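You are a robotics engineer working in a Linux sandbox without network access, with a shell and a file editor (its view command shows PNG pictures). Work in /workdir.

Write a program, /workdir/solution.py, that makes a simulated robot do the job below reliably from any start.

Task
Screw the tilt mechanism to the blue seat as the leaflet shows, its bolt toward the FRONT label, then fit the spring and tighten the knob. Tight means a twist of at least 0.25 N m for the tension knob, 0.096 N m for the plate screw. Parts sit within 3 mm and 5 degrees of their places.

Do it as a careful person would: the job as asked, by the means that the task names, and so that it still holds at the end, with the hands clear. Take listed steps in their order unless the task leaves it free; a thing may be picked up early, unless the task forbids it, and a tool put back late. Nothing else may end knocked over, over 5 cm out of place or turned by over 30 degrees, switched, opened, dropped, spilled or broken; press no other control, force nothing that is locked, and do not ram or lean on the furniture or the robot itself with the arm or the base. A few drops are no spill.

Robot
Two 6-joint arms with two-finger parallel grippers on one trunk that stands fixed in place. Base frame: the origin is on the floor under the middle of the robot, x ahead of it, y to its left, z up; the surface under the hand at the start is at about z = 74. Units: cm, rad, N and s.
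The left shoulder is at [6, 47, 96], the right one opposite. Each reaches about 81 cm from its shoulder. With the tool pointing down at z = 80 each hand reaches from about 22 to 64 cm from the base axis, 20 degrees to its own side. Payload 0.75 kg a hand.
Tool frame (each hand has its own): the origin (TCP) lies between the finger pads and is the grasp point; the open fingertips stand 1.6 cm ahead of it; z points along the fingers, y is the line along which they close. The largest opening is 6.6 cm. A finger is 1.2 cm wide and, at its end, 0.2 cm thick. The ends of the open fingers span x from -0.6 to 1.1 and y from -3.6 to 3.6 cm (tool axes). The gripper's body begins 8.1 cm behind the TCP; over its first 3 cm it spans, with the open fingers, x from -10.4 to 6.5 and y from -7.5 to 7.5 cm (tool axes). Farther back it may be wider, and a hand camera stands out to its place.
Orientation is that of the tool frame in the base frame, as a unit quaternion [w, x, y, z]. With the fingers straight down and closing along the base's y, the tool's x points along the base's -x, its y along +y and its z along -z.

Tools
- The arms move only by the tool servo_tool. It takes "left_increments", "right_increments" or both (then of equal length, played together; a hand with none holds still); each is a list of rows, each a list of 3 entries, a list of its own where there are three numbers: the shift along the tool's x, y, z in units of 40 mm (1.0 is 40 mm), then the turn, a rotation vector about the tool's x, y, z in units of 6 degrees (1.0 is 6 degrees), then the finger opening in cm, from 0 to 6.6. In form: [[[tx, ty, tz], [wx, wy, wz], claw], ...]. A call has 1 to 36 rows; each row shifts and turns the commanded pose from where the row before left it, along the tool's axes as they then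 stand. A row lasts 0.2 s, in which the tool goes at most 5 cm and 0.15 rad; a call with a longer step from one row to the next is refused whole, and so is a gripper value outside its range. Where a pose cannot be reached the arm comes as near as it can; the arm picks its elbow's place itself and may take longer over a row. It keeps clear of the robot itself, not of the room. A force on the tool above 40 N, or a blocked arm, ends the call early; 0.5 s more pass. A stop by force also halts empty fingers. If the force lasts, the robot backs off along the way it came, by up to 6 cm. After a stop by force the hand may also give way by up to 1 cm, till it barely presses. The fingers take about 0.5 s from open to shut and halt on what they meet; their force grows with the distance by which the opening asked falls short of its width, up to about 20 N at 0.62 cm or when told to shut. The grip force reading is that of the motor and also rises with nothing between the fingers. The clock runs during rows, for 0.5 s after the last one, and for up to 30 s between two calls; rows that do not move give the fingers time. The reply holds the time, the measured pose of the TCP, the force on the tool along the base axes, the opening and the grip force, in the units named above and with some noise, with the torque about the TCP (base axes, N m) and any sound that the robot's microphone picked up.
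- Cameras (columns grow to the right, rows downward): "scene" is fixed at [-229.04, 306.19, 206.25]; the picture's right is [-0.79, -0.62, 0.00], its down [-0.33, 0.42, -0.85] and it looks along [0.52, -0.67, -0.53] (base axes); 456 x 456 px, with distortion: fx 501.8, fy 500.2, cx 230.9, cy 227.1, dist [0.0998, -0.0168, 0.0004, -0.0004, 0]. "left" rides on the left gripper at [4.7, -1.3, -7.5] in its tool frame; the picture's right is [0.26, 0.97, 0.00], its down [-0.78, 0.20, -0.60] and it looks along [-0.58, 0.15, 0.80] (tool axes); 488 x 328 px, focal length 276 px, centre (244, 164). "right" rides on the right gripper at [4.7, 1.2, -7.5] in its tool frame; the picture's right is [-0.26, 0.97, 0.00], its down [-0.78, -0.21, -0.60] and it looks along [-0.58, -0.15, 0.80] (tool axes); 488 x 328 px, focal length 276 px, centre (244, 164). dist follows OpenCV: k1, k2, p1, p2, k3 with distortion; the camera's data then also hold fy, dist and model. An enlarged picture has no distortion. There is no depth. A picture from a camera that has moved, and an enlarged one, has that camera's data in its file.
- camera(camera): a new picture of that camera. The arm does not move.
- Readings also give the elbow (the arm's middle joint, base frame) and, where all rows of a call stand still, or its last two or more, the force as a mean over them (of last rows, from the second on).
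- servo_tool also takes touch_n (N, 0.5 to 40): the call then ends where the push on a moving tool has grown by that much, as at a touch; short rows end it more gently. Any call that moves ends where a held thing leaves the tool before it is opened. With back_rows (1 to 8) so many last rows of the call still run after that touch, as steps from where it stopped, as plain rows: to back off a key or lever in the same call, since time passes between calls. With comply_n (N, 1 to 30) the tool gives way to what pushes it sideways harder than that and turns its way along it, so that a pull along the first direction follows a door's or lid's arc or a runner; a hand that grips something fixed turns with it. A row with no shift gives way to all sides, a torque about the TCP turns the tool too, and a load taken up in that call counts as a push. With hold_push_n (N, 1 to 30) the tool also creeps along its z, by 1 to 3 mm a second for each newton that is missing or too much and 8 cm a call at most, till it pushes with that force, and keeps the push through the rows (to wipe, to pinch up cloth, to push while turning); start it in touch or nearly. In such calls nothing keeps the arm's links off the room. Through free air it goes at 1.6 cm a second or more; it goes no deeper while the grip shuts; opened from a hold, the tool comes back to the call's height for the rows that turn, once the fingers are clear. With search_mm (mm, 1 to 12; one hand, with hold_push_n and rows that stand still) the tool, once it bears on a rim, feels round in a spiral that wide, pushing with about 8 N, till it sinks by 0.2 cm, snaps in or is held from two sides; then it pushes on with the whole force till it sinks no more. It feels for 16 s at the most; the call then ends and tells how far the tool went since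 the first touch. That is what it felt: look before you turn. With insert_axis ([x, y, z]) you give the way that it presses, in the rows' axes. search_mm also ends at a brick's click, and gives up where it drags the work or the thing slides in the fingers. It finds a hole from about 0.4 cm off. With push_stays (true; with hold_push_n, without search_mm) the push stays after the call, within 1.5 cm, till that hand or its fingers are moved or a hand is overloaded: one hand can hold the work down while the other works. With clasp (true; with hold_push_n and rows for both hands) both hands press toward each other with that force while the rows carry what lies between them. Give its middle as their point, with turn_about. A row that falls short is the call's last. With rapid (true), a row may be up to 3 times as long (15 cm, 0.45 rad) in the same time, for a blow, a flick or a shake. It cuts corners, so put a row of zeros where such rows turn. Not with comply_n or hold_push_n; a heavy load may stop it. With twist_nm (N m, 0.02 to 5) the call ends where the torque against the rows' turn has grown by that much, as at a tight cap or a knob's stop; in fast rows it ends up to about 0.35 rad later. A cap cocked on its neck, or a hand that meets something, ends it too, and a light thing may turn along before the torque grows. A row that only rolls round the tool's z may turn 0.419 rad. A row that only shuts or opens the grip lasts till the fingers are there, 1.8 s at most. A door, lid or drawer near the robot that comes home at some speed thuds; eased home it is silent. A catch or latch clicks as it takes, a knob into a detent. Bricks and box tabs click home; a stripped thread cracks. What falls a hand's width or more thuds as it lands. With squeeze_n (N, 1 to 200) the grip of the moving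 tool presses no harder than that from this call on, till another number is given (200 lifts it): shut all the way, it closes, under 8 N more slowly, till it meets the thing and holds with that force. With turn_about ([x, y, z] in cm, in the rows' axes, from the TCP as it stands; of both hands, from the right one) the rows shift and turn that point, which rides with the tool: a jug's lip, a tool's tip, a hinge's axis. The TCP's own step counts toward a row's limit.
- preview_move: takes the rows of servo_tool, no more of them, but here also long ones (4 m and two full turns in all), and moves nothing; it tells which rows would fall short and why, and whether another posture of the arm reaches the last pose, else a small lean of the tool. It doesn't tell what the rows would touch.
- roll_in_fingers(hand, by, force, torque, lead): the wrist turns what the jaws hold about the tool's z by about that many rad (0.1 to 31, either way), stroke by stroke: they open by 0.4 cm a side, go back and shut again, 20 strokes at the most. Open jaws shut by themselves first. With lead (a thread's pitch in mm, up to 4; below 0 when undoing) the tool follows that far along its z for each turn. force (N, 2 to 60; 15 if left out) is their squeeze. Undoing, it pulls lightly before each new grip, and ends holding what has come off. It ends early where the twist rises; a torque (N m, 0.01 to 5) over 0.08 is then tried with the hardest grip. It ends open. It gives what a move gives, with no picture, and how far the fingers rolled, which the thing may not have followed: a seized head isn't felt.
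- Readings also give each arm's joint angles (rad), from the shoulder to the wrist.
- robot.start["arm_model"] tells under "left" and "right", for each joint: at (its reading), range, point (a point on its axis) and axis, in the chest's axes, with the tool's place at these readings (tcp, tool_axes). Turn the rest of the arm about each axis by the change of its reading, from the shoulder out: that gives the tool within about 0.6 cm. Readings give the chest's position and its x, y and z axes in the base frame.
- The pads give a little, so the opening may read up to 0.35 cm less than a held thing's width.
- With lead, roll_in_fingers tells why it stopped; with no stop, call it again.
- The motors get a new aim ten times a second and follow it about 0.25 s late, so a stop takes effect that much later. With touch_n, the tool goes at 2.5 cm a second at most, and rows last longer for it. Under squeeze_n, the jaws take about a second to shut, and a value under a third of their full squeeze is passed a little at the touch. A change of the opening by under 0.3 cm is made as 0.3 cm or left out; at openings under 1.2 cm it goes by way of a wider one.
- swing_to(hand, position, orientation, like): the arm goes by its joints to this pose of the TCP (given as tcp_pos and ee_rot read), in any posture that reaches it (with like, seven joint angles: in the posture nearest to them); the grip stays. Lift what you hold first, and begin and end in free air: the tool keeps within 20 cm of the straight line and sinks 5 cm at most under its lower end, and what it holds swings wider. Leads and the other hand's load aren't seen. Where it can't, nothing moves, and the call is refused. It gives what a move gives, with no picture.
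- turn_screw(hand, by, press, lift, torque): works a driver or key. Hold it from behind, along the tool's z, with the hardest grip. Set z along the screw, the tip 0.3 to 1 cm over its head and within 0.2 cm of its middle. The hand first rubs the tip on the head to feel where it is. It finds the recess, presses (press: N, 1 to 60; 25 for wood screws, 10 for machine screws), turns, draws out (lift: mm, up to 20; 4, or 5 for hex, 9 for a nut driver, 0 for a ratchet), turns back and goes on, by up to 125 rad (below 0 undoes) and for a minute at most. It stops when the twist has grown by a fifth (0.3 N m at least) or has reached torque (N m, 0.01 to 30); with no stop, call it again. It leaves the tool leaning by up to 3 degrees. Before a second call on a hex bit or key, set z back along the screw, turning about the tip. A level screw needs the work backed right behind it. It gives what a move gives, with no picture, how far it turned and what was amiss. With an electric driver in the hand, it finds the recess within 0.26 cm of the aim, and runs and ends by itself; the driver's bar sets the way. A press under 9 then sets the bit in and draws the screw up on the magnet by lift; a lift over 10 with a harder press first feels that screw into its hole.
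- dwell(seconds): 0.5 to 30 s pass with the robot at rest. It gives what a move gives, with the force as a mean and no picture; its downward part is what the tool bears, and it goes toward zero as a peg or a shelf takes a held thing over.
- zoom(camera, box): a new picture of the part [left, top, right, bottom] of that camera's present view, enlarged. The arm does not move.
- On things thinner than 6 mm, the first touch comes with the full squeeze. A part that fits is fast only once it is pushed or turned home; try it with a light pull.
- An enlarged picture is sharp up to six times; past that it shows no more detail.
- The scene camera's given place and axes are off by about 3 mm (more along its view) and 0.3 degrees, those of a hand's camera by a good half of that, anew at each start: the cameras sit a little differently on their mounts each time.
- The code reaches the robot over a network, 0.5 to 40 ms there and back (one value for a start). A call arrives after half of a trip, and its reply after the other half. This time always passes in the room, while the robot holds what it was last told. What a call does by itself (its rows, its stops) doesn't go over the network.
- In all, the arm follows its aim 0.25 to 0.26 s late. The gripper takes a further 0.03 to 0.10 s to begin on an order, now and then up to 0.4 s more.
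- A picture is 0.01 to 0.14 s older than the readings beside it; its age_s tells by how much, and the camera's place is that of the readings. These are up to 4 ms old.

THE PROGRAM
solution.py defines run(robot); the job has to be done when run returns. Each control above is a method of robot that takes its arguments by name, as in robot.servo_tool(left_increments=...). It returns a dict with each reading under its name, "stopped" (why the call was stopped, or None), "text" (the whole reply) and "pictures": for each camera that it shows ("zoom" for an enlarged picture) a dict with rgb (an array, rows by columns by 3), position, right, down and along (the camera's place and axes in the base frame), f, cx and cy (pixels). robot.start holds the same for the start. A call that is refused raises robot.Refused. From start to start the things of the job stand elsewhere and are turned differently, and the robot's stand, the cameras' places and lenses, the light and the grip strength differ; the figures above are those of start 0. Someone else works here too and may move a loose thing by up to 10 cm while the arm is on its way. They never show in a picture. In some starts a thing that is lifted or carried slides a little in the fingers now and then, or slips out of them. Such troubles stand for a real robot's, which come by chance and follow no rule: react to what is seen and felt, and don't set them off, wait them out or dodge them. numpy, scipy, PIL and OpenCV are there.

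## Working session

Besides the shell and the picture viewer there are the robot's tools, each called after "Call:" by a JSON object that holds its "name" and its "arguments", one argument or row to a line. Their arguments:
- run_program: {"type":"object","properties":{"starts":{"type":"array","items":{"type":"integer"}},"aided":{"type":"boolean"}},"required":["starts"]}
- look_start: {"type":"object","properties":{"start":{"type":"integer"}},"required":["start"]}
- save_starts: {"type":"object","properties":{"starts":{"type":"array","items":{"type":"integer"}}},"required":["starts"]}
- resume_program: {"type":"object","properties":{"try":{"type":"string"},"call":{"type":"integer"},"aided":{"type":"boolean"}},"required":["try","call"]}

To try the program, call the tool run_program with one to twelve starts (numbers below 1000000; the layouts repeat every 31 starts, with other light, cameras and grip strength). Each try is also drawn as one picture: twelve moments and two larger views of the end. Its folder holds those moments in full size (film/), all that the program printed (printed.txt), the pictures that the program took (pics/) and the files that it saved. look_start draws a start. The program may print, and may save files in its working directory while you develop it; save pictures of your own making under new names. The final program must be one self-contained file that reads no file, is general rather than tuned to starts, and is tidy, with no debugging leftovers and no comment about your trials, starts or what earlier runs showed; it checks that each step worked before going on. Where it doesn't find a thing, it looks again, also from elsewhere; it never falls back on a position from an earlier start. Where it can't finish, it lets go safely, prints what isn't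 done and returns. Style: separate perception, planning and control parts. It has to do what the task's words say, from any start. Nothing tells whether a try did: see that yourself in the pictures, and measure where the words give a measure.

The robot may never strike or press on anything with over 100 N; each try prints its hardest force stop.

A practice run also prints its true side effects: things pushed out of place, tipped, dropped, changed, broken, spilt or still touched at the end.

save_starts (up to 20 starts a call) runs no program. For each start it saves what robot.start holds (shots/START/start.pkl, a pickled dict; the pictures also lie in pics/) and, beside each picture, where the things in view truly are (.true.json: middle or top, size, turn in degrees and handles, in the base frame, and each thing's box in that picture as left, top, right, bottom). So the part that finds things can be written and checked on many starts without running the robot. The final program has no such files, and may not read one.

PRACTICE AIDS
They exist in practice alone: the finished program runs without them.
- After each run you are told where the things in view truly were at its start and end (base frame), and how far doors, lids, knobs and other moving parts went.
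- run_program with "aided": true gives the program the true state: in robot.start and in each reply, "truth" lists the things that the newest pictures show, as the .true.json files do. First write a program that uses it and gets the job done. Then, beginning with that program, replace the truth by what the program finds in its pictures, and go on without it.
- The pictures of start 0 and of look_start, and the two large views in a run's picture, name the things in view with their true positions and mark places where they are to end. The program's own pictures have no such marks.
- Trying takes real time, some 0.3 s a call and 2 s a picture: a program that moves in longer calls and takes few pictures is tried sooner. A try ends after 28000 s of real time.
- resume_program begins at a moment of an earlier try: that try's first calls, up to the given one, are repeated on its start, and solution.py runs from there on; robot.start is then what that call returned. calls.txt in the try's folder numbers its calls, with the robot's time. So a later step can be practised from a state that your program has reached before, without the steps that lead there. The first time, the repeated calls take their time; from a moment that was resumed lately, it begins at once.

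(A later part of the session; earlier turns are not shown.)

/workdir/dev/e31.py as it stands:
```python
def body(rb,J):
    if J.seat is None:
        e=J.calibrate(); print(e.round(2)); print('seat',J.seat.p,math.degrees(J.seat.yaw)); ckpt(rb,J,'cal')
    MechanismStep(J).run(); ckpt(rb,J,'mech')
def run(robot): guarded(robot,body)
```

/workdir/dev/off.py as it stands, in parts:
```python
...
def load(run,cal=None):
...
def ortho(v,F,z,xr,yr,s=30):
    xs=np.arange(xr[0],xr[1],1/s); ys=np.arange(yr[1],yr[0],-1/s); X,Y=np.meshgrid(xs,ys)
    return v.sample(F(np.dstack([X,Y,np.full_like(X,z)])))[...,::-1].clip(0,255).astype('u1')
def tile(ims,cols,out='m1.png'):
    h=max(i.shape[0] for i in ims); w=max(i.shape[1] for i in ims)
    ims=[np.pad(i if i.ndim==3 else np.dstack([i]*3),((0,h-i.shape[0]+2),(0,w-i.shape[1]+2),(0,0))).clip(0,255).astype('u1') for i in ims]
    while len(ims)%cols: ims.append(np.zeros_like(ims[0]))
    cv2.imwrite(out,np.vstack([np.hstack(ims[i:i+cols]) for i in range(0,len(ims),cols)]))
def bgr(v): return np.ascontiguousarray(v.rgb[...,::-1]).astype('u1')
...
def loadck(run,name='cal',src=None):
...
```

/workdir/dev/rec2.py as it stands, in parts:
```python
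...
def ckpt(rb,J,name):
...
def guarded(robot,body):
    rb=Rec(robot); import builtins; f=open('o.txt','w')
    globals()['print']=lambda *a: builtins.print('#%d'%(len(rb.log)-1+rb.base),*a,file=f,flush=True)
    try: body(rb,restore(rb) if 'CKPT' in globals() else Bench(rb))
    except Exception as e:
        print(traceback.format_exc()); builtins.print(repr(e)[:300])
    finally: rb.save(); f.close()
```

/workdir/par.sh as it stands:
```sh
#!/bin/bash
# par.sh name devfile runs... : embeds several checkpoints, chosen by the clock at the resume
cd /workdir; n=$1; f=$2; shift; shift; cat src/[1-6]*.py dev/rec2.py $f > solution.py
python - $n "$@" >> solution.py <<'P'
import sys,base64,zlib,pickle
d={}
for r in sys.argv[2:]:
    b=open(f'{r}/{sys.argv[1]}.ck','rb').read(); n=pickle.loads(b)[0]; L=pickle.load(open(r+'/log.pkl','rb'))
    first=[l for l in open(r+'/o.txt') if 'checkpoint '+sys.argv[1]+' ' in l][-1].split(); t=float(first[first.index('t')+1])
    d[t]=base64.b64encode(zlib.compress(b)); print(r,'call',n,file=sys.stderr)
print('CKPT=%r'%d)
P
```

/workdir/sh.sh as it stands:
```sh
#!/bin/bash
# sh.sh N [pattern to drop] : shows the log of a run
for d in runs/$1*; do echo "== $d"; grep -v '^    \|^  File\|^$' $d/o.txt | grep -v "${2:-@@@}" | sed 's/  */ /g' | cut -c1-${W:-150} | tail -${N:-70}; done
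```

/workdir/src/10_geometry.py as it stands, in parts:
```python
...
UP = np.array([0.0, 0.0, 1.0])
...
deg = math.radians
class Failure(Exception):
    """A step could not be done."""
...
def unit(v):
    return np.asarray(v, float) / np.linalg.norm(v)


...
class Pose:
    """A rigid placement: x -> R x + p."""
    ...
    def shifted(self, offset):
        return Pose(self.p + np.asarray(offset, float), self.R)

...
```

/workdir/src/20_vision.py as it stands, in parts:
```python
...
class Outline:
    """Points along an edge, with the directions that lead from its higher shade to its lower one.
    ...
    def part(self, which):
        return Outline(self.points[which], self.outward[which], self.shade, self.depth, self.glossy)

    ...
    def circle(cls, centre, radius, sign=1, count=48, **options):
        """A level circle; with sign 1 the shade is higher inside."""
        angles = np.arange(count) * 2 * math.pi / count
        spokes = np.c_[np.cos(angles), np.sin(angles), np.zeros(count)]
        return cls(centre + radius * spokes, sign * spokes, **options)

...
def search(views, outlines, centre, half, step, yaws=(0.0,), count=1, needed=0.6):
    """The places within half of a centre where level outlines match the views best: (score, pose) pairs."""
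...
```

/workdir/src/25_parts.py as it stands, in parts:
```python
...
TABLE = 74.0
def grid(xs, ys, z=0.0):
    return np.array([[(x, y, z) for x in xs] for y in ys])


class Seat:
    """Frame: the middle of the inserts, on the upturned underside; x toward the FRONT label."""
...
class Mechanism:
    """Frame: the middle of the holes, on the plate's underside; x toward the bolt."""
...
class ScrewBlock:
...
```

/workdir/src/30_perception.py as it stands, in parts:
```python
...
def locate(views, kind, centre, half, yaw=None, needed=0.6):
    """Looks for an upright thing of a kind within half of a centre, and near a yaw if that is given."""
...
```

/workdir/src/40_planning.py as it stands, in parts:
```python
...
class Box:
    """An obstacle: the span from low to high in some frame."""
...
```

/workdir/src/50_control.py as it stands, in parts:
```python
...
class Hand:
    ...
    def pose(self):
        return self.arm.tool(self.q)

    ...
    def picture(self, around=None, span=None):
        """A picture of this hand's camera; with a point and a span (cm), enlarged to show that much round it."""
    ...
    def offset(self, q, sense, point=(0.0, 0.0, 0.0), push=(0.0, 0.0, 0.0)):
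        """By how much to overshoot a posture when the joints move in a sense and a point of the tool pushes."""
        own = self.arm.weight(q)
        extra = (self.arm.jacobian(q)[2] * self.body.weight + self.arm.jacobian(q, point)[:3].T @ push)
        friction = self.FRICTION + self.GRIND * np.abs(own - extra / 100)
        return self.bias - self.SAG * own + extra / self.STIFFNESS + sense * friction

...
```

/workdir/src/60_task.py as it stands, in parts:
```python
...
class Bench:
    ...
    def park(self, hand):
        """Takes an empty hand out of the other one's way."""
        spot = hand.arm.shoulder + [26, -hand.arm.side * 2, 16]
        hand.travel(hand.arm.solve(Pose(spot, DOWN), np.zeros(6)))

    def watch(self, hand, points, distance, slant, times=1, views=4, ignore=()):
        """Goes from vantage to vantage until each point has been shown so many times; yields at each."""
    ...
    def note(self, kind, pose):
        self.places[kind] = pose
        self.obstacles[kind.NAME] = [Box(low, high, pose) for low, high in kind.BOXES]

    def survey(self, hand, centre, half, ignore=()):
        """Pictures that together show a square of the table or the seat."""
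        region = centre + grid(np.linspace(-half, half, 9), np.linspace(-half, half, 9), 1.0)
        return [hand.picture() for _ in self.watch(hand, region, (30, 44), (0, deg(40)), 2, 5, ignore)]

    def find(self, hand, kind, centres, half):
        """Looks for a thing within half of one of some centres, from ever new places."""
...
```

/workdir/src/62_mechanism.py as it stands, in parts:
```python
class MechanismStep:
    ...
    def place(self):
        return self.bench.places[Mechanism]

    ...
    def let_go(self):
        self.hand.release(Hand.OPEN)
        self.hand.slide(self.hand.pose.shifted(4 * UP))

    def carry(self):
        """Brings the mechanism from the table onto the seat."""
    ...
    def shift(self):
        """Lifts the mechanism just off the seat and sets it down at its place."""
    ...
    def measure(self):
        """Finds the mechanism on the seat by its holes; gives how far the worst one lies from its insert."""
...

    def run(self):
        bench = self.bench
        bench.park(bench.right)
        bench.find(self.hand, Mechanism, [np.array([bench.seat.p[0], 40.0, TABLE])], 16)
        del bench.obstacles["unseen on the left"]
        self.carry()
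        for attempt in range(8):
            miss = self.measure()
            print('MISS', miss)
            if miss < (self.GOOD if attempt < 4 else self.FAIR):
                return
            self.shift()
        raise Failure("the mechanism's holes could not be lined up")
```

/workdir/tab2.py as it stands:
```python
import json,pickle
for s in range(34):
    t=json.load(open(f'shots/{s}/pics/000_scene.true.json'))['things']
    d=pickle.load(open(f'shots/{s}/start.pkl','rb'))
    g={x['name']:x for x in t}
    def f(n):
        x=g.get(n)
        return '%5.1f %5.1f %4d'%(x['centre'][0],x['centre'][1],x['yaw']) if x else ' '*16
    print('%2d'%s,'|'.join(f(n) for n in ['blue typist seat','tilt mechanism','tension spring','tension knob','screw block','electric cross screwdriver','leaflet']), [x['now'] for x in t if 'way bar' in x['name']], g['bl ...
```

```bash
cd /workdir; python - <<'E'
import pickle,glob
for r in sorted(glob.glob('runs/05[0-5]*')):
    try: L=pickle.load(open(r+'/log.pkl','rb'))
    except: continue
    for i,(n,kw,o) in enumerate(L):
        if n=='servo_tool' and 'left_finger_gap' in o and 5<o['left_finger_gap']<6 :
            print(r,i,o['t'],o['left_tcp_pos'],o['left_ee_rot'],o['left_finger_gap'],o['left_gripper_force'])
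            if o['left_tcp_pos'][2]>80: break
E
```

```text
runs/050_start2 27 147.8 [51.59, 39.32, 76.34] [0.016, 0.189, 0.982, -0.011] 5.57 32.5
runs/050_start2 29 151.8 [38.37, 41.58, 76.38] [0.021, 0.183, 0.983, -0.008] 5.6 33.0
runs/050_start2 31 154.5 [38.22, 41.58, 81.33] [0.018, 0.186, 0.982, -0.009] 5.57 33.0
runs/051_start8 33 169.7 [41.38, 35.8, 76.63] [0.181, 0.599, 0.77, -0.127] 5.59 22.1
runs/051_start8 34 171.0 [39.77, 36.42, 76.64] [0.18, 0.598, 0.77, -0.128] 5.59 22.2
runs/051_start8 35 173.4 [39.66, 36.42, 85.62] [0.178, 0.599, 0.771, -0.128] 5.59 22.0
runs/052_start8 33 169.9 [41.28, 35.75, 76.59] [0.18, 0.599, 0.769, -0.13] 5.59 21.5
runs/052_start8 34 171.2 [39.78, 36.34, 76.62] [0.182, 0.597, 0.77, -0.13] 5.59 22.1
runs/052_start8 35 173.4 [39.67, 36.44, 85.61] [0.177, 0.598, 0.771, -0.13] 5.59 21.7
runs/053_start1 28 155.2 [49.45, 41.77, 76.87] [0.173, 0.589, 0.774, -0.151] 5.58 32.0
runs/053_start1 29 157.3 [41.08, 42.73, 76.87] [0.175, 0.589, 0.775, -0.149] 5.58 33.1
runs/053_start1 30 159.5 [40.87, 42.74, 85.83] [0.173, 0.591, 0.773, -0.153] 5.58 32.5
runs/054_start4 31 161.8 [38.7, 36.09, 76.84] [0.169, 0.616, 0.753, -0.157] 5.57 33.0
runs/054_start4 32 162.7 [38.7, 36.08, 76.84] [0.17, 0.616, 0.753, -0.157] 5.57 33.2
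runs/054_start4 33 164.8 [38.7, 36.02, 85.86] [0.167, 0.617, 0.752, -0.161] 5.57 32.6
runs/055_start8 35 171.0 [41.21, 35.84, 76.6] [0.177, 0.6, 0.769, -0.129] 5.59 22.2
runs/055_start8 36 172.3 [39.72, 36.36, 76.67] [0.178, 0.6, 0.769, -0.128] 5.59 21.6
```

View /workdir/runs/055_start8/film.png

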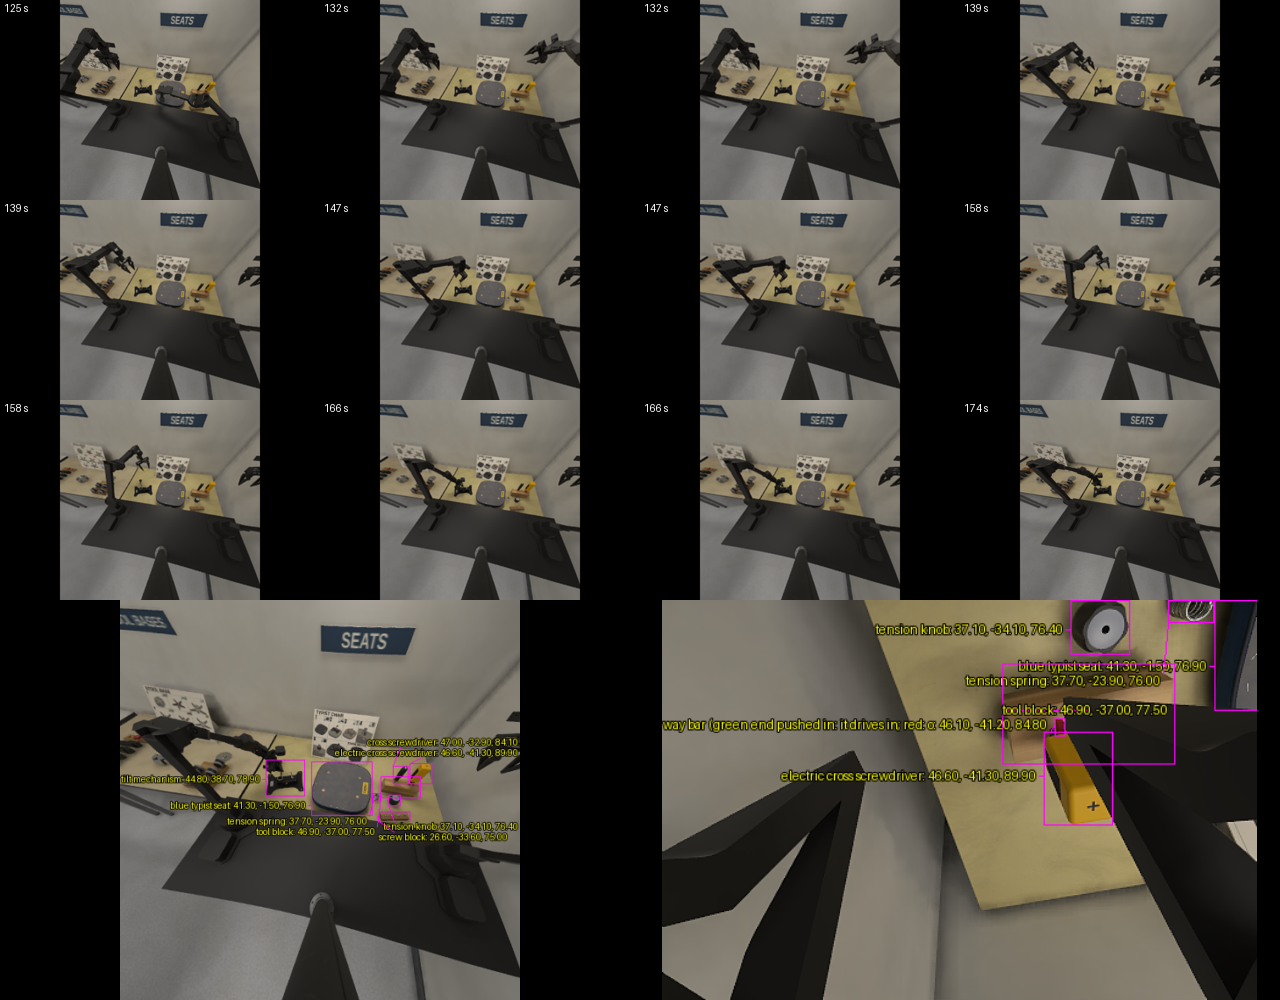

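```bash
cd /workdir; python - <<'E'
s=open('src/62_mechanism.py').read()
old=s[s.index("    def run(self):"):]
new='''    def recover(self):
        """Lets go, and finds the mechanism where it has come to lie."""
        hand = self.hand
        below = hand.pose.p * [1, 1, 0]
        self.let_go()
        self.bench.obstacles[Mechanism.NAME] = [Box(below + [-16, -16, TABLE], below + [16, 16, hand.pose.p[2] - 2])]
        self.bench.find(hand, Mechanism, [below + TABLE * UP, below + Seat.TOP * UP], 10)

    def run(self):
        bench = self.bench
        bench.park(bench.right)
        bench.find(self.hand, Mechanism, [np.array([bench.seat.p[0], 40.0, TABLE])], 16)
        del bench.obstacles["unseen on the left"]
        for attempt in range(12):
            try:
                if self.place.p[2] < Seat.TOP - 1:
                    self.carry()
                else:
                    miss = self.measure()
                    print('MISS', miss)
                    if miss < (self.GOOD if attempt < 6 else self.FAIR):
                        return
                    self.shift()
            except (Dropped, Bumped) as trouble:
                print(trouble)
                self.recover()
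        raise Failure("the mechanism's holes could not be lined up")
'''
open('src/62_mechanism.py','w').write(s.replace(old,new))
E
./par.sh cal dev/e31.py runs/049_start1 runs/049_start2 runs/049_start4 runs/049_start8
```

```text
runs/049_start1 call 98
runs/049_start2 call 98
runs/049_start4 call 104
runs/049_start8 call 104
```

Call:
{"name": "resume_program", "arguments": {
  "try": "049_start8",
  "call": 104
}}

```text
start 8: the program ran to its end; ended at 323 s after 178 calls; force stops 1, the hardest at 40 N; side effects: none; picture: runs/056_start8/film.png
truly, at the start (base frame, cm): blue typist seat middle [41.3, -1.5, 76.9], turned -93.0 degrees; tilt mechanism middle [46.1, 38.0, 78.9], turned -72.0 degrees; tension spring middle [37.7, -23.9, 76.0], turned -92.0 degrees; tension knob middle [37.1, -34.1, 76.4], turned 41.0 degrees; electric cross screwdriver middle [46.6, -41.3, 89.9], turned -93.0 degrees; way bar (green end pushed in: it drives in; red: o middle [46.1, -41.2, 84.8], slid to 0.5 (shut -0.5, open 0.5); cross screwdriver middle [47.0, -32.9, 84.1], turned -93.0 degrees; tool block middle [46.9, -37.0, 77.5], turned -93.0 degrees; screw block middle [26.6, -33.6, 75.0], turned -78.0 degrees; leaflet middle [77.0, 3.8, 87.3], turned -94.0 degrees
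truly, at the end (base frame, cm): blue typist seat middle [41.3, -1.6, 76.9], turned -93.0 degrees; tilt mechanism middle [47.1, -2.8, 84.7], turned -94.0 degrees; tension spring middle [37.7, -23.9, 76.0], turned -92.0 degrees; tension knob middle [37.1, -34.1, 76.4], turned 41.0 degrees; electric cross screwdriver middle [46.6, -41.3, 89.9], turned -93.0 degrees; cross screwdriver middle [47.0, -32.9, 84.1], turned -93.0 degrees; way bar (green end pushed in: it drives in; red: o middle [46.1, -41.2, 84.8], slid to 0.5 (shut -0.5, open 0.5); tool block middle [46.9, -37.0, 77.5], turned -93.0 degrees; screw block middle [26.6, -33.6, 75.0], turned -78.0 degrees; leaflet middle [77.0, 3.8, 87.3], turned -94.0 degrees
truly, parts that move: way bar (green end pushed in: it drives in; red: o slides from -5 (shut) to 5 (open) mm: 5 at the start, 5 to 5 on the way, 5 at the end
Failure('the tilt mechanism was not found')
```

Call:
{"name": "resume_program", "arguments": {
  "try": "049_start4",
  "call": 104
}}

```text
start 4: the program ran to its end; ended at 680 s after 542 calls; force stops 0; side effects: none; picture: runs/057_start4/film.png
truly, at the start (base frame, cm): blue typist seat middle [45.4, 1.0, 76.9], turned -89.0 degrees; tilt mechanism middle [43.5, 37.0, 78.9], turned -83.0 degrees; tension spring middle [40.5, -26.6, 76.0], turned -73.0 degrees; tension knob middle [39.0, -35.8, 76.4], turned -82.0 degrees; electric cross screwdriver middle [50.1, -34.8, 89.9], turned -127.0 degrees; way bar (green end pushed in: it drives in; red: o middle [49.7, -34.5, 84.8], slid to 0.5 (shut -0.5, open 0.5); cross screwdriver middle [55.2, -28.2, 84.1], turned -127.0 degrees; screw block middle [26.7, -27.7, 75.0], turned -78.0 degrees; tool block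 middle [52.7, -31.5, 77.5], turned -127.0 degrees
truly, at the end (base frame, cm): blue typist seat middle [45.4, 1.0, 76.9], turned -89.0 degrees; tilt mechanism middle [51.4, 0.4, 84.7], turned -89.0 degrees; tension spring middle [40.5, -26.6, 76.0], turned -73.0 degrees; tension knob middle [39.0, -35.8, 76.4], turned -82.0 degrees; cross screwdriver middle [55.2, -28.2, 84.1], turned -127.0 degrees; leaflet middle [76.6, 5.3, 87.3], turned -92.0 degrees; electric cross screwdriver middle [50.1, -34.8, 89.9], turned -127.0 degrees; tool block middle [52.7, -31.5, 77.5], turned -127.0 degrees; way bar (green end pushed in: it drives in; red: o middle [49.7, -34.5, 84.8], slid to 0.5 (shut -0.5, open 0.5); screw block middle [26.7, -27.7, 75.0], turned -78.0 degrees
truly, parts that move: way bar (green end pushed in: it drives in; red: o slides from -5 (shut) to 5 (open) mm: 5 at the start, 5 to 5 on the way, 5 at the end
Failure("the mechanism's holes could not be lined up")
```

```bash
cd /workdir; ./sh.sh 056 score; ./sh.sh 057 score
```

```text
== runs/056_start8
#142 trim [ 0.04 -0.006 -0.815 0.217 -0.044 0.048]
#144 trim [ 0.236 0.155 -0.807 0.052 0.136 0.175]
#146 trim [ 0.12 0.166 -0.753 -0.035 -0.1 0.02 ]
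#148 trim [-0.063 0.225 -0.742 0.07 0.099 -0.019]
#150 trim [-0.08 0.233 -0.672 0.133 -0.177 -0.018]
#152 trim [-0.097 0.254 -0.577 -0.055 0.069 0.018]
#154 trim [-0.184 0.295 -0.656 0.054 0.043 -0.018]
#156 trim [-0.259 0.327 -0.639 -0.046 0.073 0.041]
#158 trimmed [-0.004 0.006 -0.015 -0.002 0.002 0.005]
#160 bent [-0.001 0.006 -0.01 0.011 -0.004 -0.009] [ 4.5 -5.19 -3.12] [ 0.149 -0.323 0.082] -0.003588732336483158
#166 hole [0.06 0.045 0. ] False
#169 bore 0.99 21 [0. 0. 0.]
#169 hole [-0.075 0.045 0. ] True
#172 bore 0.98 21 [ 0.06 -0.015 0. ]
#172 hole [-0.045 -0.015 0. ] True
#176 hole [ 0.045 -0.045 0. ] False
#176 residual [[-0.01, -0.0], [0.02, 0.0], [-0.02, -0.01], [0.0, 0.01]] [ 0.145 -0.316 0. ] 0.0016564700442809333
#176 MISS 0.36665167852355035
#176 shift [ 0.423 0. -0.906] 5.57
#184 gap 5.59 [-0.019 -0.017 -0.041] [ 0.005 -0.035 -0.059]
#185 tilt 25 [ 0.004 0.014 -0.023 0.001 -0.032 -0.004]
#185 trim [ 0.235 0.857 -1.033 0.017 -0.635 -0.051]
#187 trim [-0.168 0.881 -1.139 -0.027 -0.203 -0.066]
#189 trim [-0.241 0.883 -1.222 0.024 -0.023 -0.103]
#191 trim [-0.22 0.874 -1.233 0.027 0.003 -0.072]
#193 trim [-0.201 0.874 -1.238 0.022 0.003 -0.053]
#195 trim [-0.176 0.854 -1.225 0.014 0.005 -0.051]
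#197 trim [-0.159 0.878 -1.292 0.032 0.111 -0.031]
#199 trim [-0.104 0.893 -1.32 0.019 0.063 0.106]
#201 trimmed [-0.002 0.015 -0.031 0.001 0.004 0.008]
#203 bent [-0.001 0.009 -0.016 0.005 -0.005 -0.002] [ 8.04 -7.39 0.91] [ 0.315 -0.315 0.073] 0.0027741351924881474
#210 bore 0.99 22 [ 0.03 -0.03 0. ]
#210 hole [-0.195 0.15 0. ] True
#213 bore 0.99 26 [-0.03 0.015 0. ]
#213 hole [-0.495 0.21 0. ] True
#216 hole [-0.525 -0.015 0. ] False
#219 hole [-0.18 -0.06 0. ] False
#219 residual [[0.01, 0.03], [-0.01, -0.02], [0.01, -0.02], [-0.01, 0.01]] [-0.033 -0.244 0. ] 0.017896591441345144
#219 MISS 0.4336741900849462
#219 shift [ 0.423 0. -0.906] 5.57
#231 gap 5.59 [-0.161 0.022 -0.229] [-0.082 0.052 -0.252]
#232 tilt 25 [ 0.005 0.002 -0.002 0. -0.045 0.007]
#232 trim [ 0.326 0.147 -0.078 0.006 -0.906 0.09 ]
#234 trim [-0.274 0.179 -0.443 -0.056 -0.018 -0.04 ]
#236 trim [-0.29 0.163 -0.552 0.154 0.165 -0.077]
#238 trim [-0.057 0.185 -0.536 -0.009 -0.004 0.121]
#240 trim [ 0.096 0.186 -0.513 0.136 0.093 -0.154]
#242 trim [-0.106 0.26 -0.595 -0.034 0.048 0.007]
#244 trim [-0.16 0.282 -0.633 0.125 -0.009 0.081]
#246 trim [-0.156 0.316 -0.688 -0.052 0.138 -0.08 ]
#248 trimmed [-0. 0.006 -0.016 0.002 -0. 0.002]
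#250 bent [-0.001 0.006 -0.014 0.006 0.001 -0.006] [ 1.95 -0.81 -3.38] [ 0.19 -0.261 0.146] -0.003867513081828866
#256 bore 0.99 18 [ 0.03 -0.045 0. ]
#256 hole [-0.135 0.045 0. ] True
#259 bore 0.99 26 [ 0.015 -0.03 0. ]
#259 hole [-0.225 0.075 0. ] True
#262 bore 0.97 21 [-0.015 -0.03 0. ]
#262 hole [-0.24 0. 0. ] True
#266 bore 0.98 23 [ 0.03 -0.03 0. ]
#266 hole [-0.135 0.015 0. ] True
#266 residual [[-0.0, 0.02], [-0.0, -0.01], [0.01, 0.0], [-0.01, -0.02]] [ 0.006 -0.228 0. ] 0.0004046224213751781
#266 MISS 0.23120239142650661
#266 shift [ 0.423 0. -0.906] 5.57
#280 left hand: stopped in row 1 (left hand): the force on the tool passed its limit at 40 N (the readings are from after the stop); the commanded pos
#282 Traceback (most recent call last):
<run_path>.Bumped: left hand: stopped in row 1 (left hand): the force on the tool passed its limit at 40 N (the readings are from after the stop); the
During handling of the above exception, another exception occurred:
Traceback (most recent call last):
<run_path>.Failure: the tilt mechanism was not found
#282 real 131 s, 179 calls
== runs/057_start4
#496 trim [ 0.162 1.814 -2.708 0.012 -0.348 -0.174]
#498 trim [ 0.209 1.847 -2.725 -0.053 0.123 0.043]
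#500 trim [ 0.156 1.92 -2.813 0.098 -0.032 0.041]
#502 trim [-0.032 1.942 -2.882 0.13 0.03 -0.021]
#504 trim [ 0.08 1.99 -2.863 0.057 0.03 0.083]
#506 trim [-0.396 2.026 -3.114 -0.049 0.023 -0.002]
#508 trim [-0.408 2.023 -3.13 -0.05 0.103 -0.051]
#510 trim [ 0.004 2.065 -3.162 -0.016 -0.005 -0.019]
#510 trimmed [ 0. 0.033 -0.073 -0.001 -0. -0.001]
#512 bent [-0.002 0.012 -0.027 0.017 -0.015 -0.018] [ 4.19 -4.34 3.87] [ 0.653 -0.774 0.378] -0.004228499439229427
#519 hole [0. 0.24 0. ] False
#522 hole [-0.03 0.21 0. ] False
#527 hole [0. 0.225 0. ] False
#530 hole [-0.03 0.21 0. ] False
#530 residual [[-0.01, -0.02], [0.01, 0.01], [-0.02, -0.01], [0.02, 0.01]] [ 0.638 -0.553 0. ] -0.004057539703580693
#530 MISS 0.8962741208371057
#530 shift [ 0.423 0. -0.906] 5.57
#538 gap 5.57 [-0.019 -0.032 0.04 ] [-0.005 -0.026 0.008]
#539 tilt 25 [ 0. 0.036 -0.068 -0.004 -0.002 -0.002]
#539 trim [ 0.024 2.249 -2.962 -0.067 -0.038 -0.029]
#541 trim [ 0.006 2.313 -2.976 0.071 0.021 0.007]
#543 trim [ 0.126 2.429 -3.23 0.07 0.062 0.06 ]
#545 trim [ 0.043 2.448 -3.25 0.086 0.091 0.037]
#547 trim [ 0.13 2.461 -3.242 -0.016 -0.042 0.1 ]
#549 trim [ 0.225 2.48 -3.232 0.105 -0.082 0.032]
#551 trim [-0.046 2.558 -3.488 -0.013 0.182 0.089]
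#553 trim [ 0.039 2.589 -3.465 0.05 0.117 0.024]
#555 trimmed [ 0.003 0.042 -0.078 -0.002 -0. 0.006]
#557 bent [-0.002 0.022 -0.034 0.021 -0.015 -0.019] [ 8.7 -8.32 6.33] [ 0.657 -0.835 -0.004] -0.003308875512165521
#563 hole [-0.06 0.03 0. ] False
#566 hole [-0.06 0.015 0. ] False
#569 hole [0. 0.045 0. ] False
#572 hole [-0.06 0.03 0. ] False
#572 residual [[0.0, -0.01], [0.03, 0.01], [-0.03, -0.01], [0.0, 0.01]] [ 0.612 -0.805 0. ] -0.004587126078667403
#572 MISS 1.0676718243951258
#572 shift [ 0.423 0. -0.906] 5.57
#584 gap 5.57 [ 0.01 -0.076 0.023] [-0.001 -0.066 -0.027]
#585 tilt 25 [ 0.004 0.042 -0.082 -0.006 -0.01 0.001]
#585 trim [ 0.273 2.601 -3.56 -0.103 -0.19 0.019]
#587 trim [ 0.21 2.663 -3.785 0.168 0.08 -0.052]
#589 trim [ 0.107 2.701 -3.79 0.022 -0.002 0.057]
#591 trim [ 0.085 2.755 -3.848 0.077 0.006 0.024]
#593 trim [-0.148 2.774 -3.86 0.024 0.102 0.062]
#595 trim [ 0.057 2.796 -3.872 0.076 0.001 0.023]
#597 trim [-0.12 2.828 -3.873 0.045 0.159 0.024]
#599 trim [-0.075 2.85 -3.915 0.019 -0.042 0.037]
#601 trimmed [ 0.001 0.047 -0.092 0.001 0.009 0.007]
#603 bent [-0.001 0.019 -0.03 0.017 -0.012 -0.023] [ 5.76 -6.63 6.26] [ 0.533 -0.787 0.004] -0.010383926484179629
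#609 hole [-0.045 0. 0. ] False
#612 hole [-0.06 0.015 0. ] False
#615 hole [-0.06 0. 0. ] False
#618 hole [-0.075 0.015 0. ] False
#618 residual [[-0.02, 0.01], [0.0, -0.01], [0.0, 0.01], [0.01, -0.01]] [ 0.473 -0.78 0. ] -0.010384713454126393
#618 MISS 1.0361799044351834
#618 shift [ 0.423 0. -0.906] 5.57
#627 gap 5.57 [ 0.067 0.062 -0.025] [ 0.038 0.08 -0.144]
#628 tilt 25 [ 0.004 0.037 -0.07 -0.004 -0.006 0. ]
#628 trim [ 0.273 2.313 -3.085 -0.068 -0.116 0. ]
#630 trim [ 0.055 2.554 -3.465 -0.044 0.16 -0.013]
#632 trim [-0.148 2.598 -3.477 0.169 -0.057 -0.036]
#634 trim [-0.102 2.63 -3.483 0.066 -0.12 0.097]
#636 trim [ 0.05 2.643 -3.481 0.02 -0.231 0.077]
#638 trim [ 0.038 2.651 -3.461 0.105 0.016 0.1 ]
#640 trim [ 0.115 2.673 -3.465 -0.081 0.059 0.043]
#642 trim [ 0. 2.649 -3.472 0.018 0.016 0.025]
#642 trimmed [ 0. 0.043 -0.079 0.001 0.001 0.002]
#644 bent [-0.003 0.02 -0.032 0.02 -0.013 -0.021] [ 9.18 -8.46 6.32] [ 0.667 -0.724 0.003] -0.004565145899957601
#646 Traceback (most recent call last):
<run_path>.Failure: the mechanism's holes could not be lined up
#646 real 454 s, 543 calls
```

```bash
cd /workdir; python tab2.py | cut -c1-170; cat t22.py | head -40
```

```text
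 0  47.0   3.5  -90| 47.9  42.5 -103|                | 41.6 -31.6  -64| 32.9 -28.9  -84| 53.2 -35.9 -114|                 [0.5] [36.0, 38.0, 5.8] set()
 1  60.9   6.3  -92| 54.2  43.3  -78| 52.6 -24.7 -123| 51.4 -33.5  -80| 42.2 -23.7  -80| 63.4 -35.3  -79|                 [0.5] [36.0, 38.0, 5.8] set()
 2  52.2   5.0   93| 53.1  44.4  -20| 49.4 -20.3  -72| 43.7 -30.5  -48| 33.9 -26.8  -93| 63.5 -34.6  -89|                 [0.5] [36.0, 38.0, 5.8] set()
 3  56.9   4.7  -90| 55.3  44.5    8| 57.0 -18.2  -67| 61.0 -26.9  -73| 44.3 -28.6  -88| 74.5 -33.5  -72|                 [0.5] [36.0, 38.0, 5.8] set()
 4  45.4   1.0  -89| 43.5  37.0  -83| 40.5 -26.6  -73| 39.0 -35.8  -82| 26.7 -27.7  -78| 50.1 -34.8 -127|                 [0.5] [36.0, 38.0, 5.8] set()
 5  46.4   5.0  -91| 47.5  38.5  -96| 47.2 -16.9   78| 35.9 -35.6  -99|                | 56.6 -32.3  -98|                 [0.5] [36.0, 38.0, 5.8] set()
 6  50.8   4.8  -89| 52.9  41.7  -98| 50.5 -23.8 -104| 47.9 -33.3 -115| 34.1 -24.3  -91| 65.2 -31.0  -61|                 [0.5] [36.0, 38.0, 5.8] set()
 7  50.7   5.0  -94| 47.8  43.4 -103| 47.3 -17.9   22| 43.3 -29.0  -97| 31.8 -23.6 -107| 57.8 -32.0 -103|                 [0.5] [36.0, 38.0, 5.8] set()
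 8  41.3  -1.5  -93| 46.1  38.0  -72| 37.7 -23.9  -92| 37.1 -34.1   41| 26.6 -33.6  -78| 46.6 -41.3  -93| 77.0   3.8  -94 [0.5] [36.0, 38.0, 5.8] set()
 9  49.0   4.3  -95| 42.6  39.8  -93| 40.1 -22.6  -92| 42.0 -35.6  -94| 29.9 -27.0  -88| 52.8 -34.0 -103|                 [0.5] [36.0, 38.0, 5.8] set()
10  52.8   0.0  -90| 58.6  37.8  -89| 48.1 -24.0  -89| 46.4 -35.4  -99| 36.2 -28.0 -103| 57.8 -36.0 -125|                 [0.5] [36.0, 38.0, 5.8] set()
11  42.5   0.9  -89| 42.6  37.6  -80| 42.8 -20.6  -96| 37.1 -38.1  -93| 28.0 -33.2  -94| 57.9 -33.7  -93| 74.9 -12.3  -92 [0.5] [36.0, 38.0, 5.8] set()
12  46.4   2.3  -92| 45.5  37.2  -86| 38.7 -21.8  -93| 39.8 -32.4 -102| 31.3 -29.7  -83| 56.1 -34.7  -72|                 [0.5] [36.0, 38.0, 5.8] set()
13  52.8   0.7  -86| 55.2  38.3 -101| 50.5 -31.0 -112| 46.8 -38.8  -57| 37.0 -31.5 -104| 65.4 -35.1  -80|                 [0.5] [36.0, 38.0, 5.8] set()
14  52.8   2.0  -89| 50.5  40.3  -94| 40.7 -20.5  111| 45.9 -32.6  -81| 34.1 -25.8  -91| 59.2 -32.2  -89|                 [0.5] [36.0, 38.0, 5.8] set()
15  48.5   3.4  -94| 43.2  41.1  -79| 38.9 -25.4   91| 42.7 -35.9  -84| 33.2 -29.0  -93| 56.0 -34.9 -100|                 [0.5] [36.0, 38.0, 5.8] set()
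16  42.4   4.2  -95| 42.3  39.7  -94| 33.5 -25.5  109| 35.3 -36.0  -17|                | 49.0 -36.8  -98|                 [0.5] [36.0, 38.0, 5.8] set()
17  50.3   4.7  -85| 45.1  42.1  -95| 46.4 -26.5  -86| 47.3 -36.1  -67|                | 58.0 -34.4 -102|                 [0.5] [36.0, 38.0, 5.8] set()
18  49.4   6.2  -92| 48.1  43.6  -94| 41.7 -19.0 -112| 38.3 -33.2   80| 29.8 -27.2  -83| 53.3 -31.6 -118|                 [0.5] [36.0, 38.0, 5.8] set()
19  57.7   4.4  -85| 64.0  40.3  -82| 50.5 -25.8  -64| 60.6 -25.2 -128| 43.4 -31.8  -83| 72.4 -33.2 -115|                 [0.5] [36.0, 38.0, 5.8] set()
20  46.1  -0.4  -92| 48.2  37.9  -73| 41.1 -27.0 -112| 40.8 -36.1  -89| 32.1 -29.2  -72| 53.0 -35.6 -126|                 [0.5] [36.0, 38.0, 5.8] set()
21  47.7   3.7  -94| 46.6  40.4  -85| 51.2 -21.6  -99| 42.3 -28.3   -7| 31.2 -29.2  -82| 63.5 -31.7 -110|                 [0.5] [36.0, 38.0, 5.8] set()
22  42.8  -1.5  -96| 48.8  36.5 -111| 32.2 -26.6 -133| 33.2 -36.2 -166| 25.2 -31.5  -93| 45.9 -40.2 -122|                 [0.5] [36.0, 38.0, 5.8] set()
23  48.7   3.2  -90| 54.5  40.8  -94|                | 42.3 -36.6  123| 30.8 -26.0 -101| 67.3 -31.3  -62|                 [0.5] [36.0, 38.0, 5.8] set()
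24  47.9   5.2  -86| 51.3  41.7  -92| 41.0 -24.4 -107| 39.1 -34.5   20| 30.7 -30.4  -92| 51.7 -34.3 -106|                 [0.5] [36.0, 38.0, 5.8] set()
25  57.1   0.2  -90| 57.8  36.0  -85|                | 48.7 -38.1  103| 35.4 -27.7  -81| 60.7 -38.0 -105|                 [0.5] [36.0, 38.0, 5.8] set()
26  47.7   3.4  -90| 43.6  42.2  -75|                | 41.3 -33.3  -97| 32.7 -29.3  -80| 60.0 -33.7 -123|                 [0.5] [36.0, 38.0, 5.8] set()
27  52.5   4.2  -89| 51.3  40.2 -100| 38.8 -18.0  -86|                | 37.1 -30.0  -74| 64.2 -33.7 -112|                 [0.5] [36.0, 38.0, 5.8] set()
28  41.7   5.9  -88| 39.3  39.1  -93| 35.3 -19.9 -123| 38.9 -27.5  -76|                | 50.4 -29.6  -78| 75.6  12.6  -91 [0.5] [36.0, 38.0, 5.8] set()
29  57.8   6.2  -89| 62.6  42.6  -94| 48.7 -24.7  -83| 55.4 -28.6   82| 40.1 -30.7 -101| 69.7 -29.7 -112|                 [0.5] [36.0, 38.0, 5.8] set()
30  48.5   4.8  -96| 45.8  42.6  -96| 40.2 -22.1 -112| 45.4 -30.0 -149| 32.1 -25.8 -106| 57.8 -36.2  -81|                 [0.5] [36.0, 38.0, 5.8] set()
31  47.0   3.5  -90| 47.9  42.5 -103| 50.9 -18.2 -159| 41.6 -31.6  -64| 32.8 -28.9  -84| 53.1 -35.9 -114|                 [0.5] [36.0, 38.0, 5.8] set()
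32  60.9   6.4  -92| 54.2  43.3  -78| 52.6 -24.7 -123| 51.4 -33.5  -80| 42.2 -23.6  -80| 63.4 -35.2  -79|                 [0.5] [36.0, 38.0, 5.8] set()
33  52.2   5.0   93| 53.1  44.4  -20| 49.4 -20.3  -72| 43.7 -30.5  -48| 33.9 -26.8  -93| 63.5 -34.6  -89|                 [0.5] [36.0, 38.0, 5.8] set()
exec(open('dev/off.py').read())
import json
class FakeRobot:
    Refused=Exception
    def __init__(s,st): s.start=st
def layout(s):
    t=json.load(open(f'shots/{s}/pics/000_scene.true.json'))['things']; g={x['name']:x for x in t}
    B=Bench(FakeRobot(pickle.load(open(f'shots/{s}/start.pkl','rb'))))
    x=g['blue typist seat']; B.set_seat(Pose([*x['centre'][:2],Seat.TOP],rot_z(deg(x['yaw']))))
    x=g['tilt mechanism']; R=rot_z(deg(x['yaw'])); B.note(Mechanism,Pose(np.r_[x['centre'][:2],TABLE]-R@[0,5.3,0],R))
    return B,g
if __name__=='__main__':
  for s in range(31):
    B,g=layout(s); del B.obstacles['unseen on the left']
    M=MechanismStep(B)
    B.link.reading=dict(B.link.reading)
    try:
        grip,over,put=M.choose_grip(); lean=math.degrees(math.acos(-grip.R[2,2]))
        h=B.left; h.body.load=np.c_[grip.inverse()(np.array(Mechanism.SPHERES)[:,:3]),np.array(Mechanism.SPHERES)[:,3]]; h.body.opening=5.6
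        del B.obstacles[Mechanism.NAME]
        a=h.arm.solve((B.places[Mechanism]@grip).shifted(2.5*UP),over); t0=time.time()
        r=h.planner.route(a,put,True,('other arm',))
        print(s,B.seat.p[:2],'lean %.0f'%lean,over.round(2),put.round(2),r and len(r),r and [h.arm.tool(q).p.round().tolist() for q in r[1:-1]],'%.1fs'%(time.time()-t0))
    except Failure as f: print(s,B.seat.p[:2],f)
```

```bash
cd /workdir; cat ck.sh; python - <<'E'
s=open('src/60_task.py').read()
s=s.replace('''        region = centre + grid(np.linspace(-half, half, 9), np.linspace(-half, half, 9), 1.0)
        return [hand.picture() for _ in self.watch(hand, region, (30, 44), (0, deg(40)), 2, 5, ignore)]
''','''        region = centre + grid(np.linspace(-1, 1, 9), np.linspace(-1, 1, 9)) * np.r_[np.ones(2) * half, 0] + UP
        return [hand.picture() for _ in self.watch(hand, region, (30, 44), (0, deg(40)), 2, 7, ignore)]
''')
open('src/60_task.py','w').write(s)
E
cat > dev/e32.py <<'E'
def body(rb,J):
    rb.base=266
    for h in (J.left,J.right): h.command=h.q+h.offset(h.q,0)
    del J.obstacles['unseen on the left']
    J.note(Mechanism,J.seat.shifted([0.006,-0.228,0]))
    J.park(J.left)
    h=J.right
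    c=np.array([J.seat.p[0]+1,-29,TABLE])
    views=J.survey(h,c,(24,14))
    print(len(views))
    for kind in (ToolBlock,ScrewBlock,Spring,Knob):
        t0=time.process_time(); p=locate(views,kind,c,27); print(kind.NAME,p and (p.p,math.degrees(p.yaw)),'%.1f'%(time.process_time()-t0))
        if p: J.note(kind,p)
    ckpt(rb,J,'right')
    B=J.places[ScrewBlock]
    for _ in J.watch(h,B(ScrewBlock.HEADS),(18,24),(0,deg(25)),3,3,[ScrewBlock.NAME]):
        h.picture()
        for s in B(ScrewBlock.HEADS): h.picture(s,3.0)
def run(robot): guarded(robot,body)
E
./ck.sh runs/049_start8/cal.ck dev/e32.py
```

```text
#!/bin/bash
# ck.sh checkpointfile devfile
cd /workdir; cat src/[1-6]*.py dev/rec2.py $2 > solution.py
python - "$1" >> solution.py <<'P'
import sys,base64,zlib,pickle
b=open(sys.argv[1],'rb').read(); print('CKPT=%r'%base64.b64encode(zlib.compress(b))); print('call',pickle.loads(b)[0],file=sys.stderr)
Pcall 104
```

Call:
{"name": "resume_program", "arguments": {
  "try": "056_start8",
  "call": 266
}}

```text
start 8: the program ran to its end; ended at 350 s after 47 calls; force stops 0; side effects: none; picture: runs/058_start8/film.png
truly, at the start (base frame, cm): blue typist seat middle [41.3, -1.5, 76.9], turned -93.0 degrees; tilt mechanism middle [46.1, 38.0, 78.9], turned -72.0 degrees; tension spring middle [37.7, -23.9, 76.0], turned -92.0 degrees; tension knob middle [37.1, -34.1, 76.4], turned 41.0 degrees; electric cross screwdriver middle [46.6, -41.3, 89.9], turned -93.0 degrees; way bar (green end pushed in: it drives in; red: o middle [46.1, -41.2, 84.8], slid to 0.5 (shut -0.5, open 0.5); cross screwdriver middle [47.0, -32.9, 84.1], turned -93.0 degrees; tool block middle [46.9, -37.0, 77.5], turned -93.0 degrees; screw block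 middle [26.6, -33.6, 75.0], turned -78.0 degrees; leaflet middle [77.0, 3.8, 87.3], turned -94.0 degrees
truly, at the end (base frame, cm): blue typist seat middle [41.3, -1.5, 76.9], turned -93.0 degrees; tilt mechanism middle [44.9, 38.7, 78.9], turned -72.0 degrees; tension spring middle [37.7, -23.9, 76.0], turned -92.0 degrees; tension knob middle [37.1, -34.1, 76.4], turned 41.0 degrees; plate screw middle [25.6, -28.4, 76.2], turned -78.0 degrees; plate screw middle [26.3, -31.8, 76.2], turned -78.0 degrees; plate screw middle [27.0, -35.3, 76.2], turned -78.0 degrees; plate screw middle [27.7, -38.7, 76.2], turned -78.0 degrees; screw block middle [26.6, -33.6, 75.0], turned -78.0 degrees; cross screwdriver middle [47.0, -32.9, 84.1], turned -93.0 degrees; electric cross screwdriver middle [46.6, -41.3, 89.9], turned -93.0 degrees; tool block middle [46.9, -37.0, 77.5], turned -93.0 degrees
truly, parts that move: way bar (green end pushed in: it drives in; red: o slides from -5 (shut) to 5 (open) mm: 5 at the start, 5 to 5 on the way, 5 at the end; electric cross screwdriver shaft turns from 0 (shut) to 360 (open) degrees: 0 at the start, 0 to 0 on the way, 0 at the end
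```

```bash
cd /workdir; ./sh.sh 058; cat > t28.py <<'E'
exec(open('dev/off.py').read())
J,V,L=loadck('runs/058_start8','right')
vs=list(V.values())
tile([cv2.resize(bgr(v),None,fx=0.62,fy=0.62,interpolation=cv2.INTER_AREA) for v in vs],5)
E
python t28.py
```

```text
== runs/058_start8
#287 4
#287 tool block (array([ 47.359, -36.906, 74. ]), 87.38498923201598) 2.9
#287 screw block (array([ 27.095, -33.464, 74. ]), 102.36409187350135) 2.7
#287 spring (array([ 38.108, -23.651, 74. ]), 5.764924916189231e-23) 0.7
#287 tension knob (array([ 37.506, -33.917, 74. ]), -1.9021610389959643e-24) 0.2
#288 checkpoint right call 288 t 334.6 cpu 8
#313 real 42 s, 48 calls
```

View /workdir/m1.png

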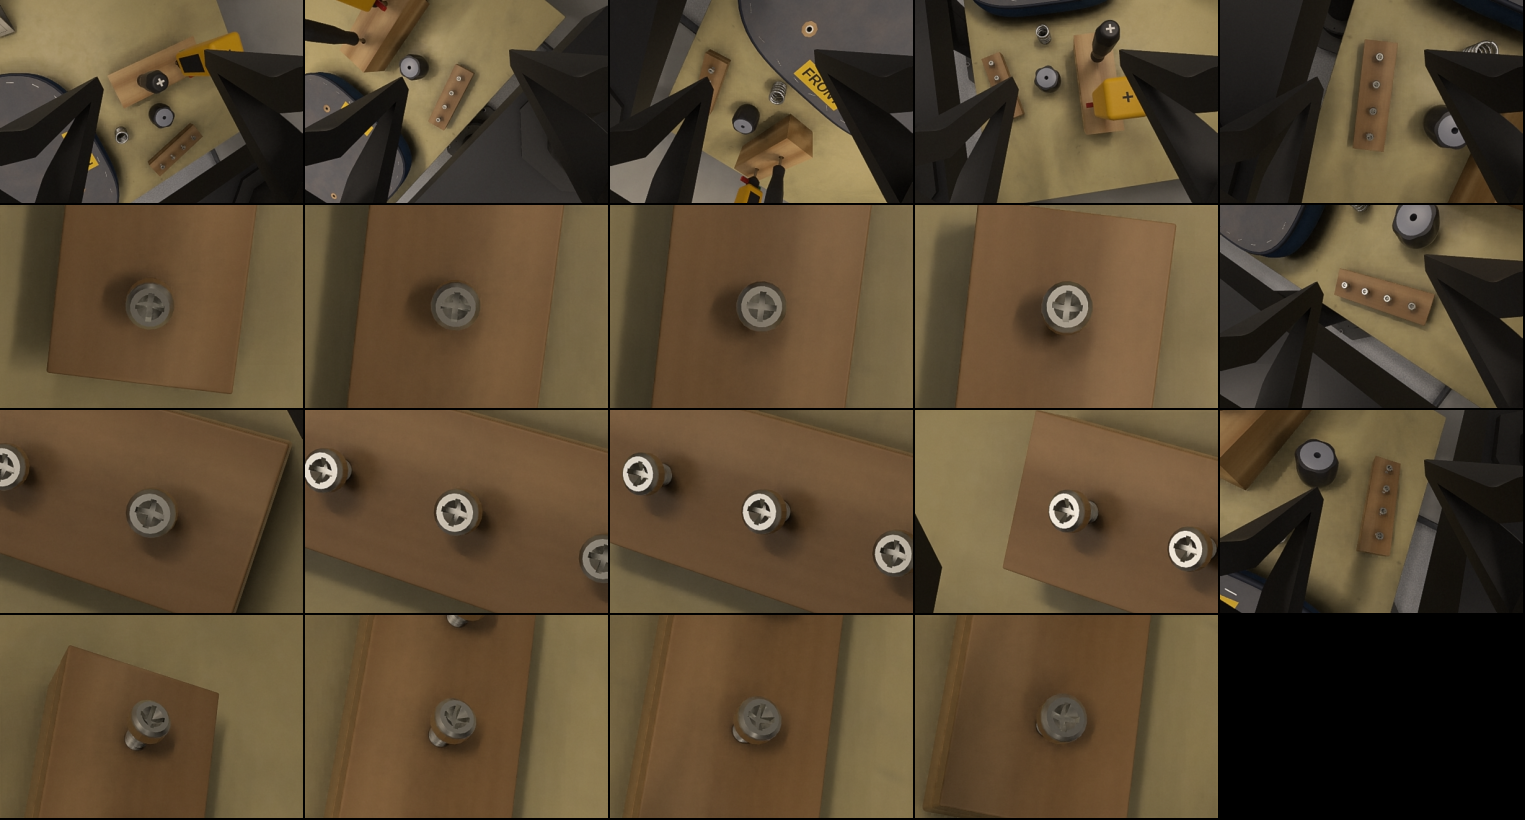

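```bash
cd /workdir; grep -n "MISS\|tilt\|bent" runs/057_start4/o.txt | head -8 | cut -c1-150; cat > t29.py <<'E'
exec(open('dev/off.py').read())
J,V,L=loadck('runs/058_start8','right')
B=J.places[ScrewBlock]; ims=[]
zs=[v for v in V.values() if v.f>300]
for i,v in enumerate(zs):
    c=B(ScrewBlock.HEADS[i%4]); out=[]
    rim=Outline.circle([0,0,-0.13],0.525,count=90,glossy=True)
    far=rim.outward@unit((v.pose.p-c))<0.1
    red=Outline.circle([0,0,-0.13],0.525,-1,count=90,shade=redness)
    for name,o in (('top',[Outline.circle([0,0,0],0.41,count=70)]),('rim',[rim.part(far)]),('red',[red.part(far)]),('both',[Outline.circle([0,0,0],0.41,count=70),rim.part(far)])):
        s,p=search([v],o,c,0.8,0.02)[0]; out.append('%s %.2f %s'%(name,s,(p.p-c)[:2].round(2)))
    print(*out)
    ims.append(cv2.resize(ortho(v,Pose(c),0,(-.8,.8),(-.8,.8),100),None,fx=1.5,fy=1.5))
tile(ims,6)
E
python t29.py
```

```text
2:#144 tilt 8 [ 0.002 -0.    -0.02   0.009 -0.008  0.006]
12:#162 bent [ 0.002 -0.002 -0.012  0.011 -0.007 -0.006] [ 8.95 -5.89  0.15] [ 0.214 -0.585  0.636] -0.0002948126060433598
24:#179 MISS 0.48170108261835753
27:#190 tilt 25 [ 0.007  0.003 -0.007  0.002 -0.047  0.005]
37:#208 bent [ 0.003  0.008 -0.012  0.006 -0.008 -0.01 ] [ 5.99 -6.39 -1.82] [ 0.152 -0.45   0.014] -0.007971117714757892
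47:#225 MISS 0.5240507789131632
50:#234 tilt 25 [ 0.005  0.02  -0.039  0.005 -0.018 -0.014]
60:#252 bent [ 0.     0.014 -0.023  0.014 -0.008 -0.017] [ 8.33 -7.07  1.26] [ 0.331 -0.585  0.007] -0.010118051402730144
top 0.53 [-0.02 -0.04] rim 0.46 [-0.08  0.  ] red 0.95 [-0.02 -0.04] both 0.50 [-0.02 -0.04]
top 0.75 [ 0.   -0.02] rim 0.55 [-0.06  0.02] red 0.96 [ 0.   -0.02] both 0.56 [ 0.   -0.02]
top 0.88 [0. 0.] rim 0.52 [-0.04  0.  ] red 0.96 [0. 0.] both 0.65 [0. 0.]
top 0.91 [0.02 0.02] rim 0.58 [ 0.02 -0.06] red 0.96 [0.02 0.02] both 0.71 [0.02 0.02]
top 0.87 [-0.06  0.  ] rim 0.65 [ 0.02 -0.02] red 0.96 [-0.06  0.  ] both 0.64 [-0.06  0.  ]
top 0.94 [-0.04  0.02] rim 0.65 [0.02 0.  ] red 0.97 [-0.04  0.  ] both 0.70 [-0.02  0.02]
top 0.93 [-0.02  0.04] rim 0.76 [0.02 0.04] red 0.97 [-0.02  0.02] both 0.80 [-0.02  0.04]
top 0.92 [-0.02  0.06] rim 0.78 [-0.04  0.04] red 0.98 [-0.02  0.06] both 0.83 [0.   0.06]
top 0.47 [-0.06 -0.04] rim 0.50 [-0.02 -0.04] red 0.98 [-0.04 -0.04] both 0.45 [-0.04 -0.04]
top 0.50 [-0.04 -0.04] rim 0.61 [-0.04  0.02] red 0.98 [-0.02 -0.02] both 0.48 [-0.04 -0.02]
top 0.47 [-0.02 -0.02] rim 0.61 [-0.02  0.04] red 0.97 [-0.02  0.  ] both 0.42 [-0.02 -0.02]
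top 0.45 [-0.06 -0.02] rim 0.45 [-0.02  0.02] red 0.97 [0. 0.] both 0.40 [-0.02  0.  ]
```

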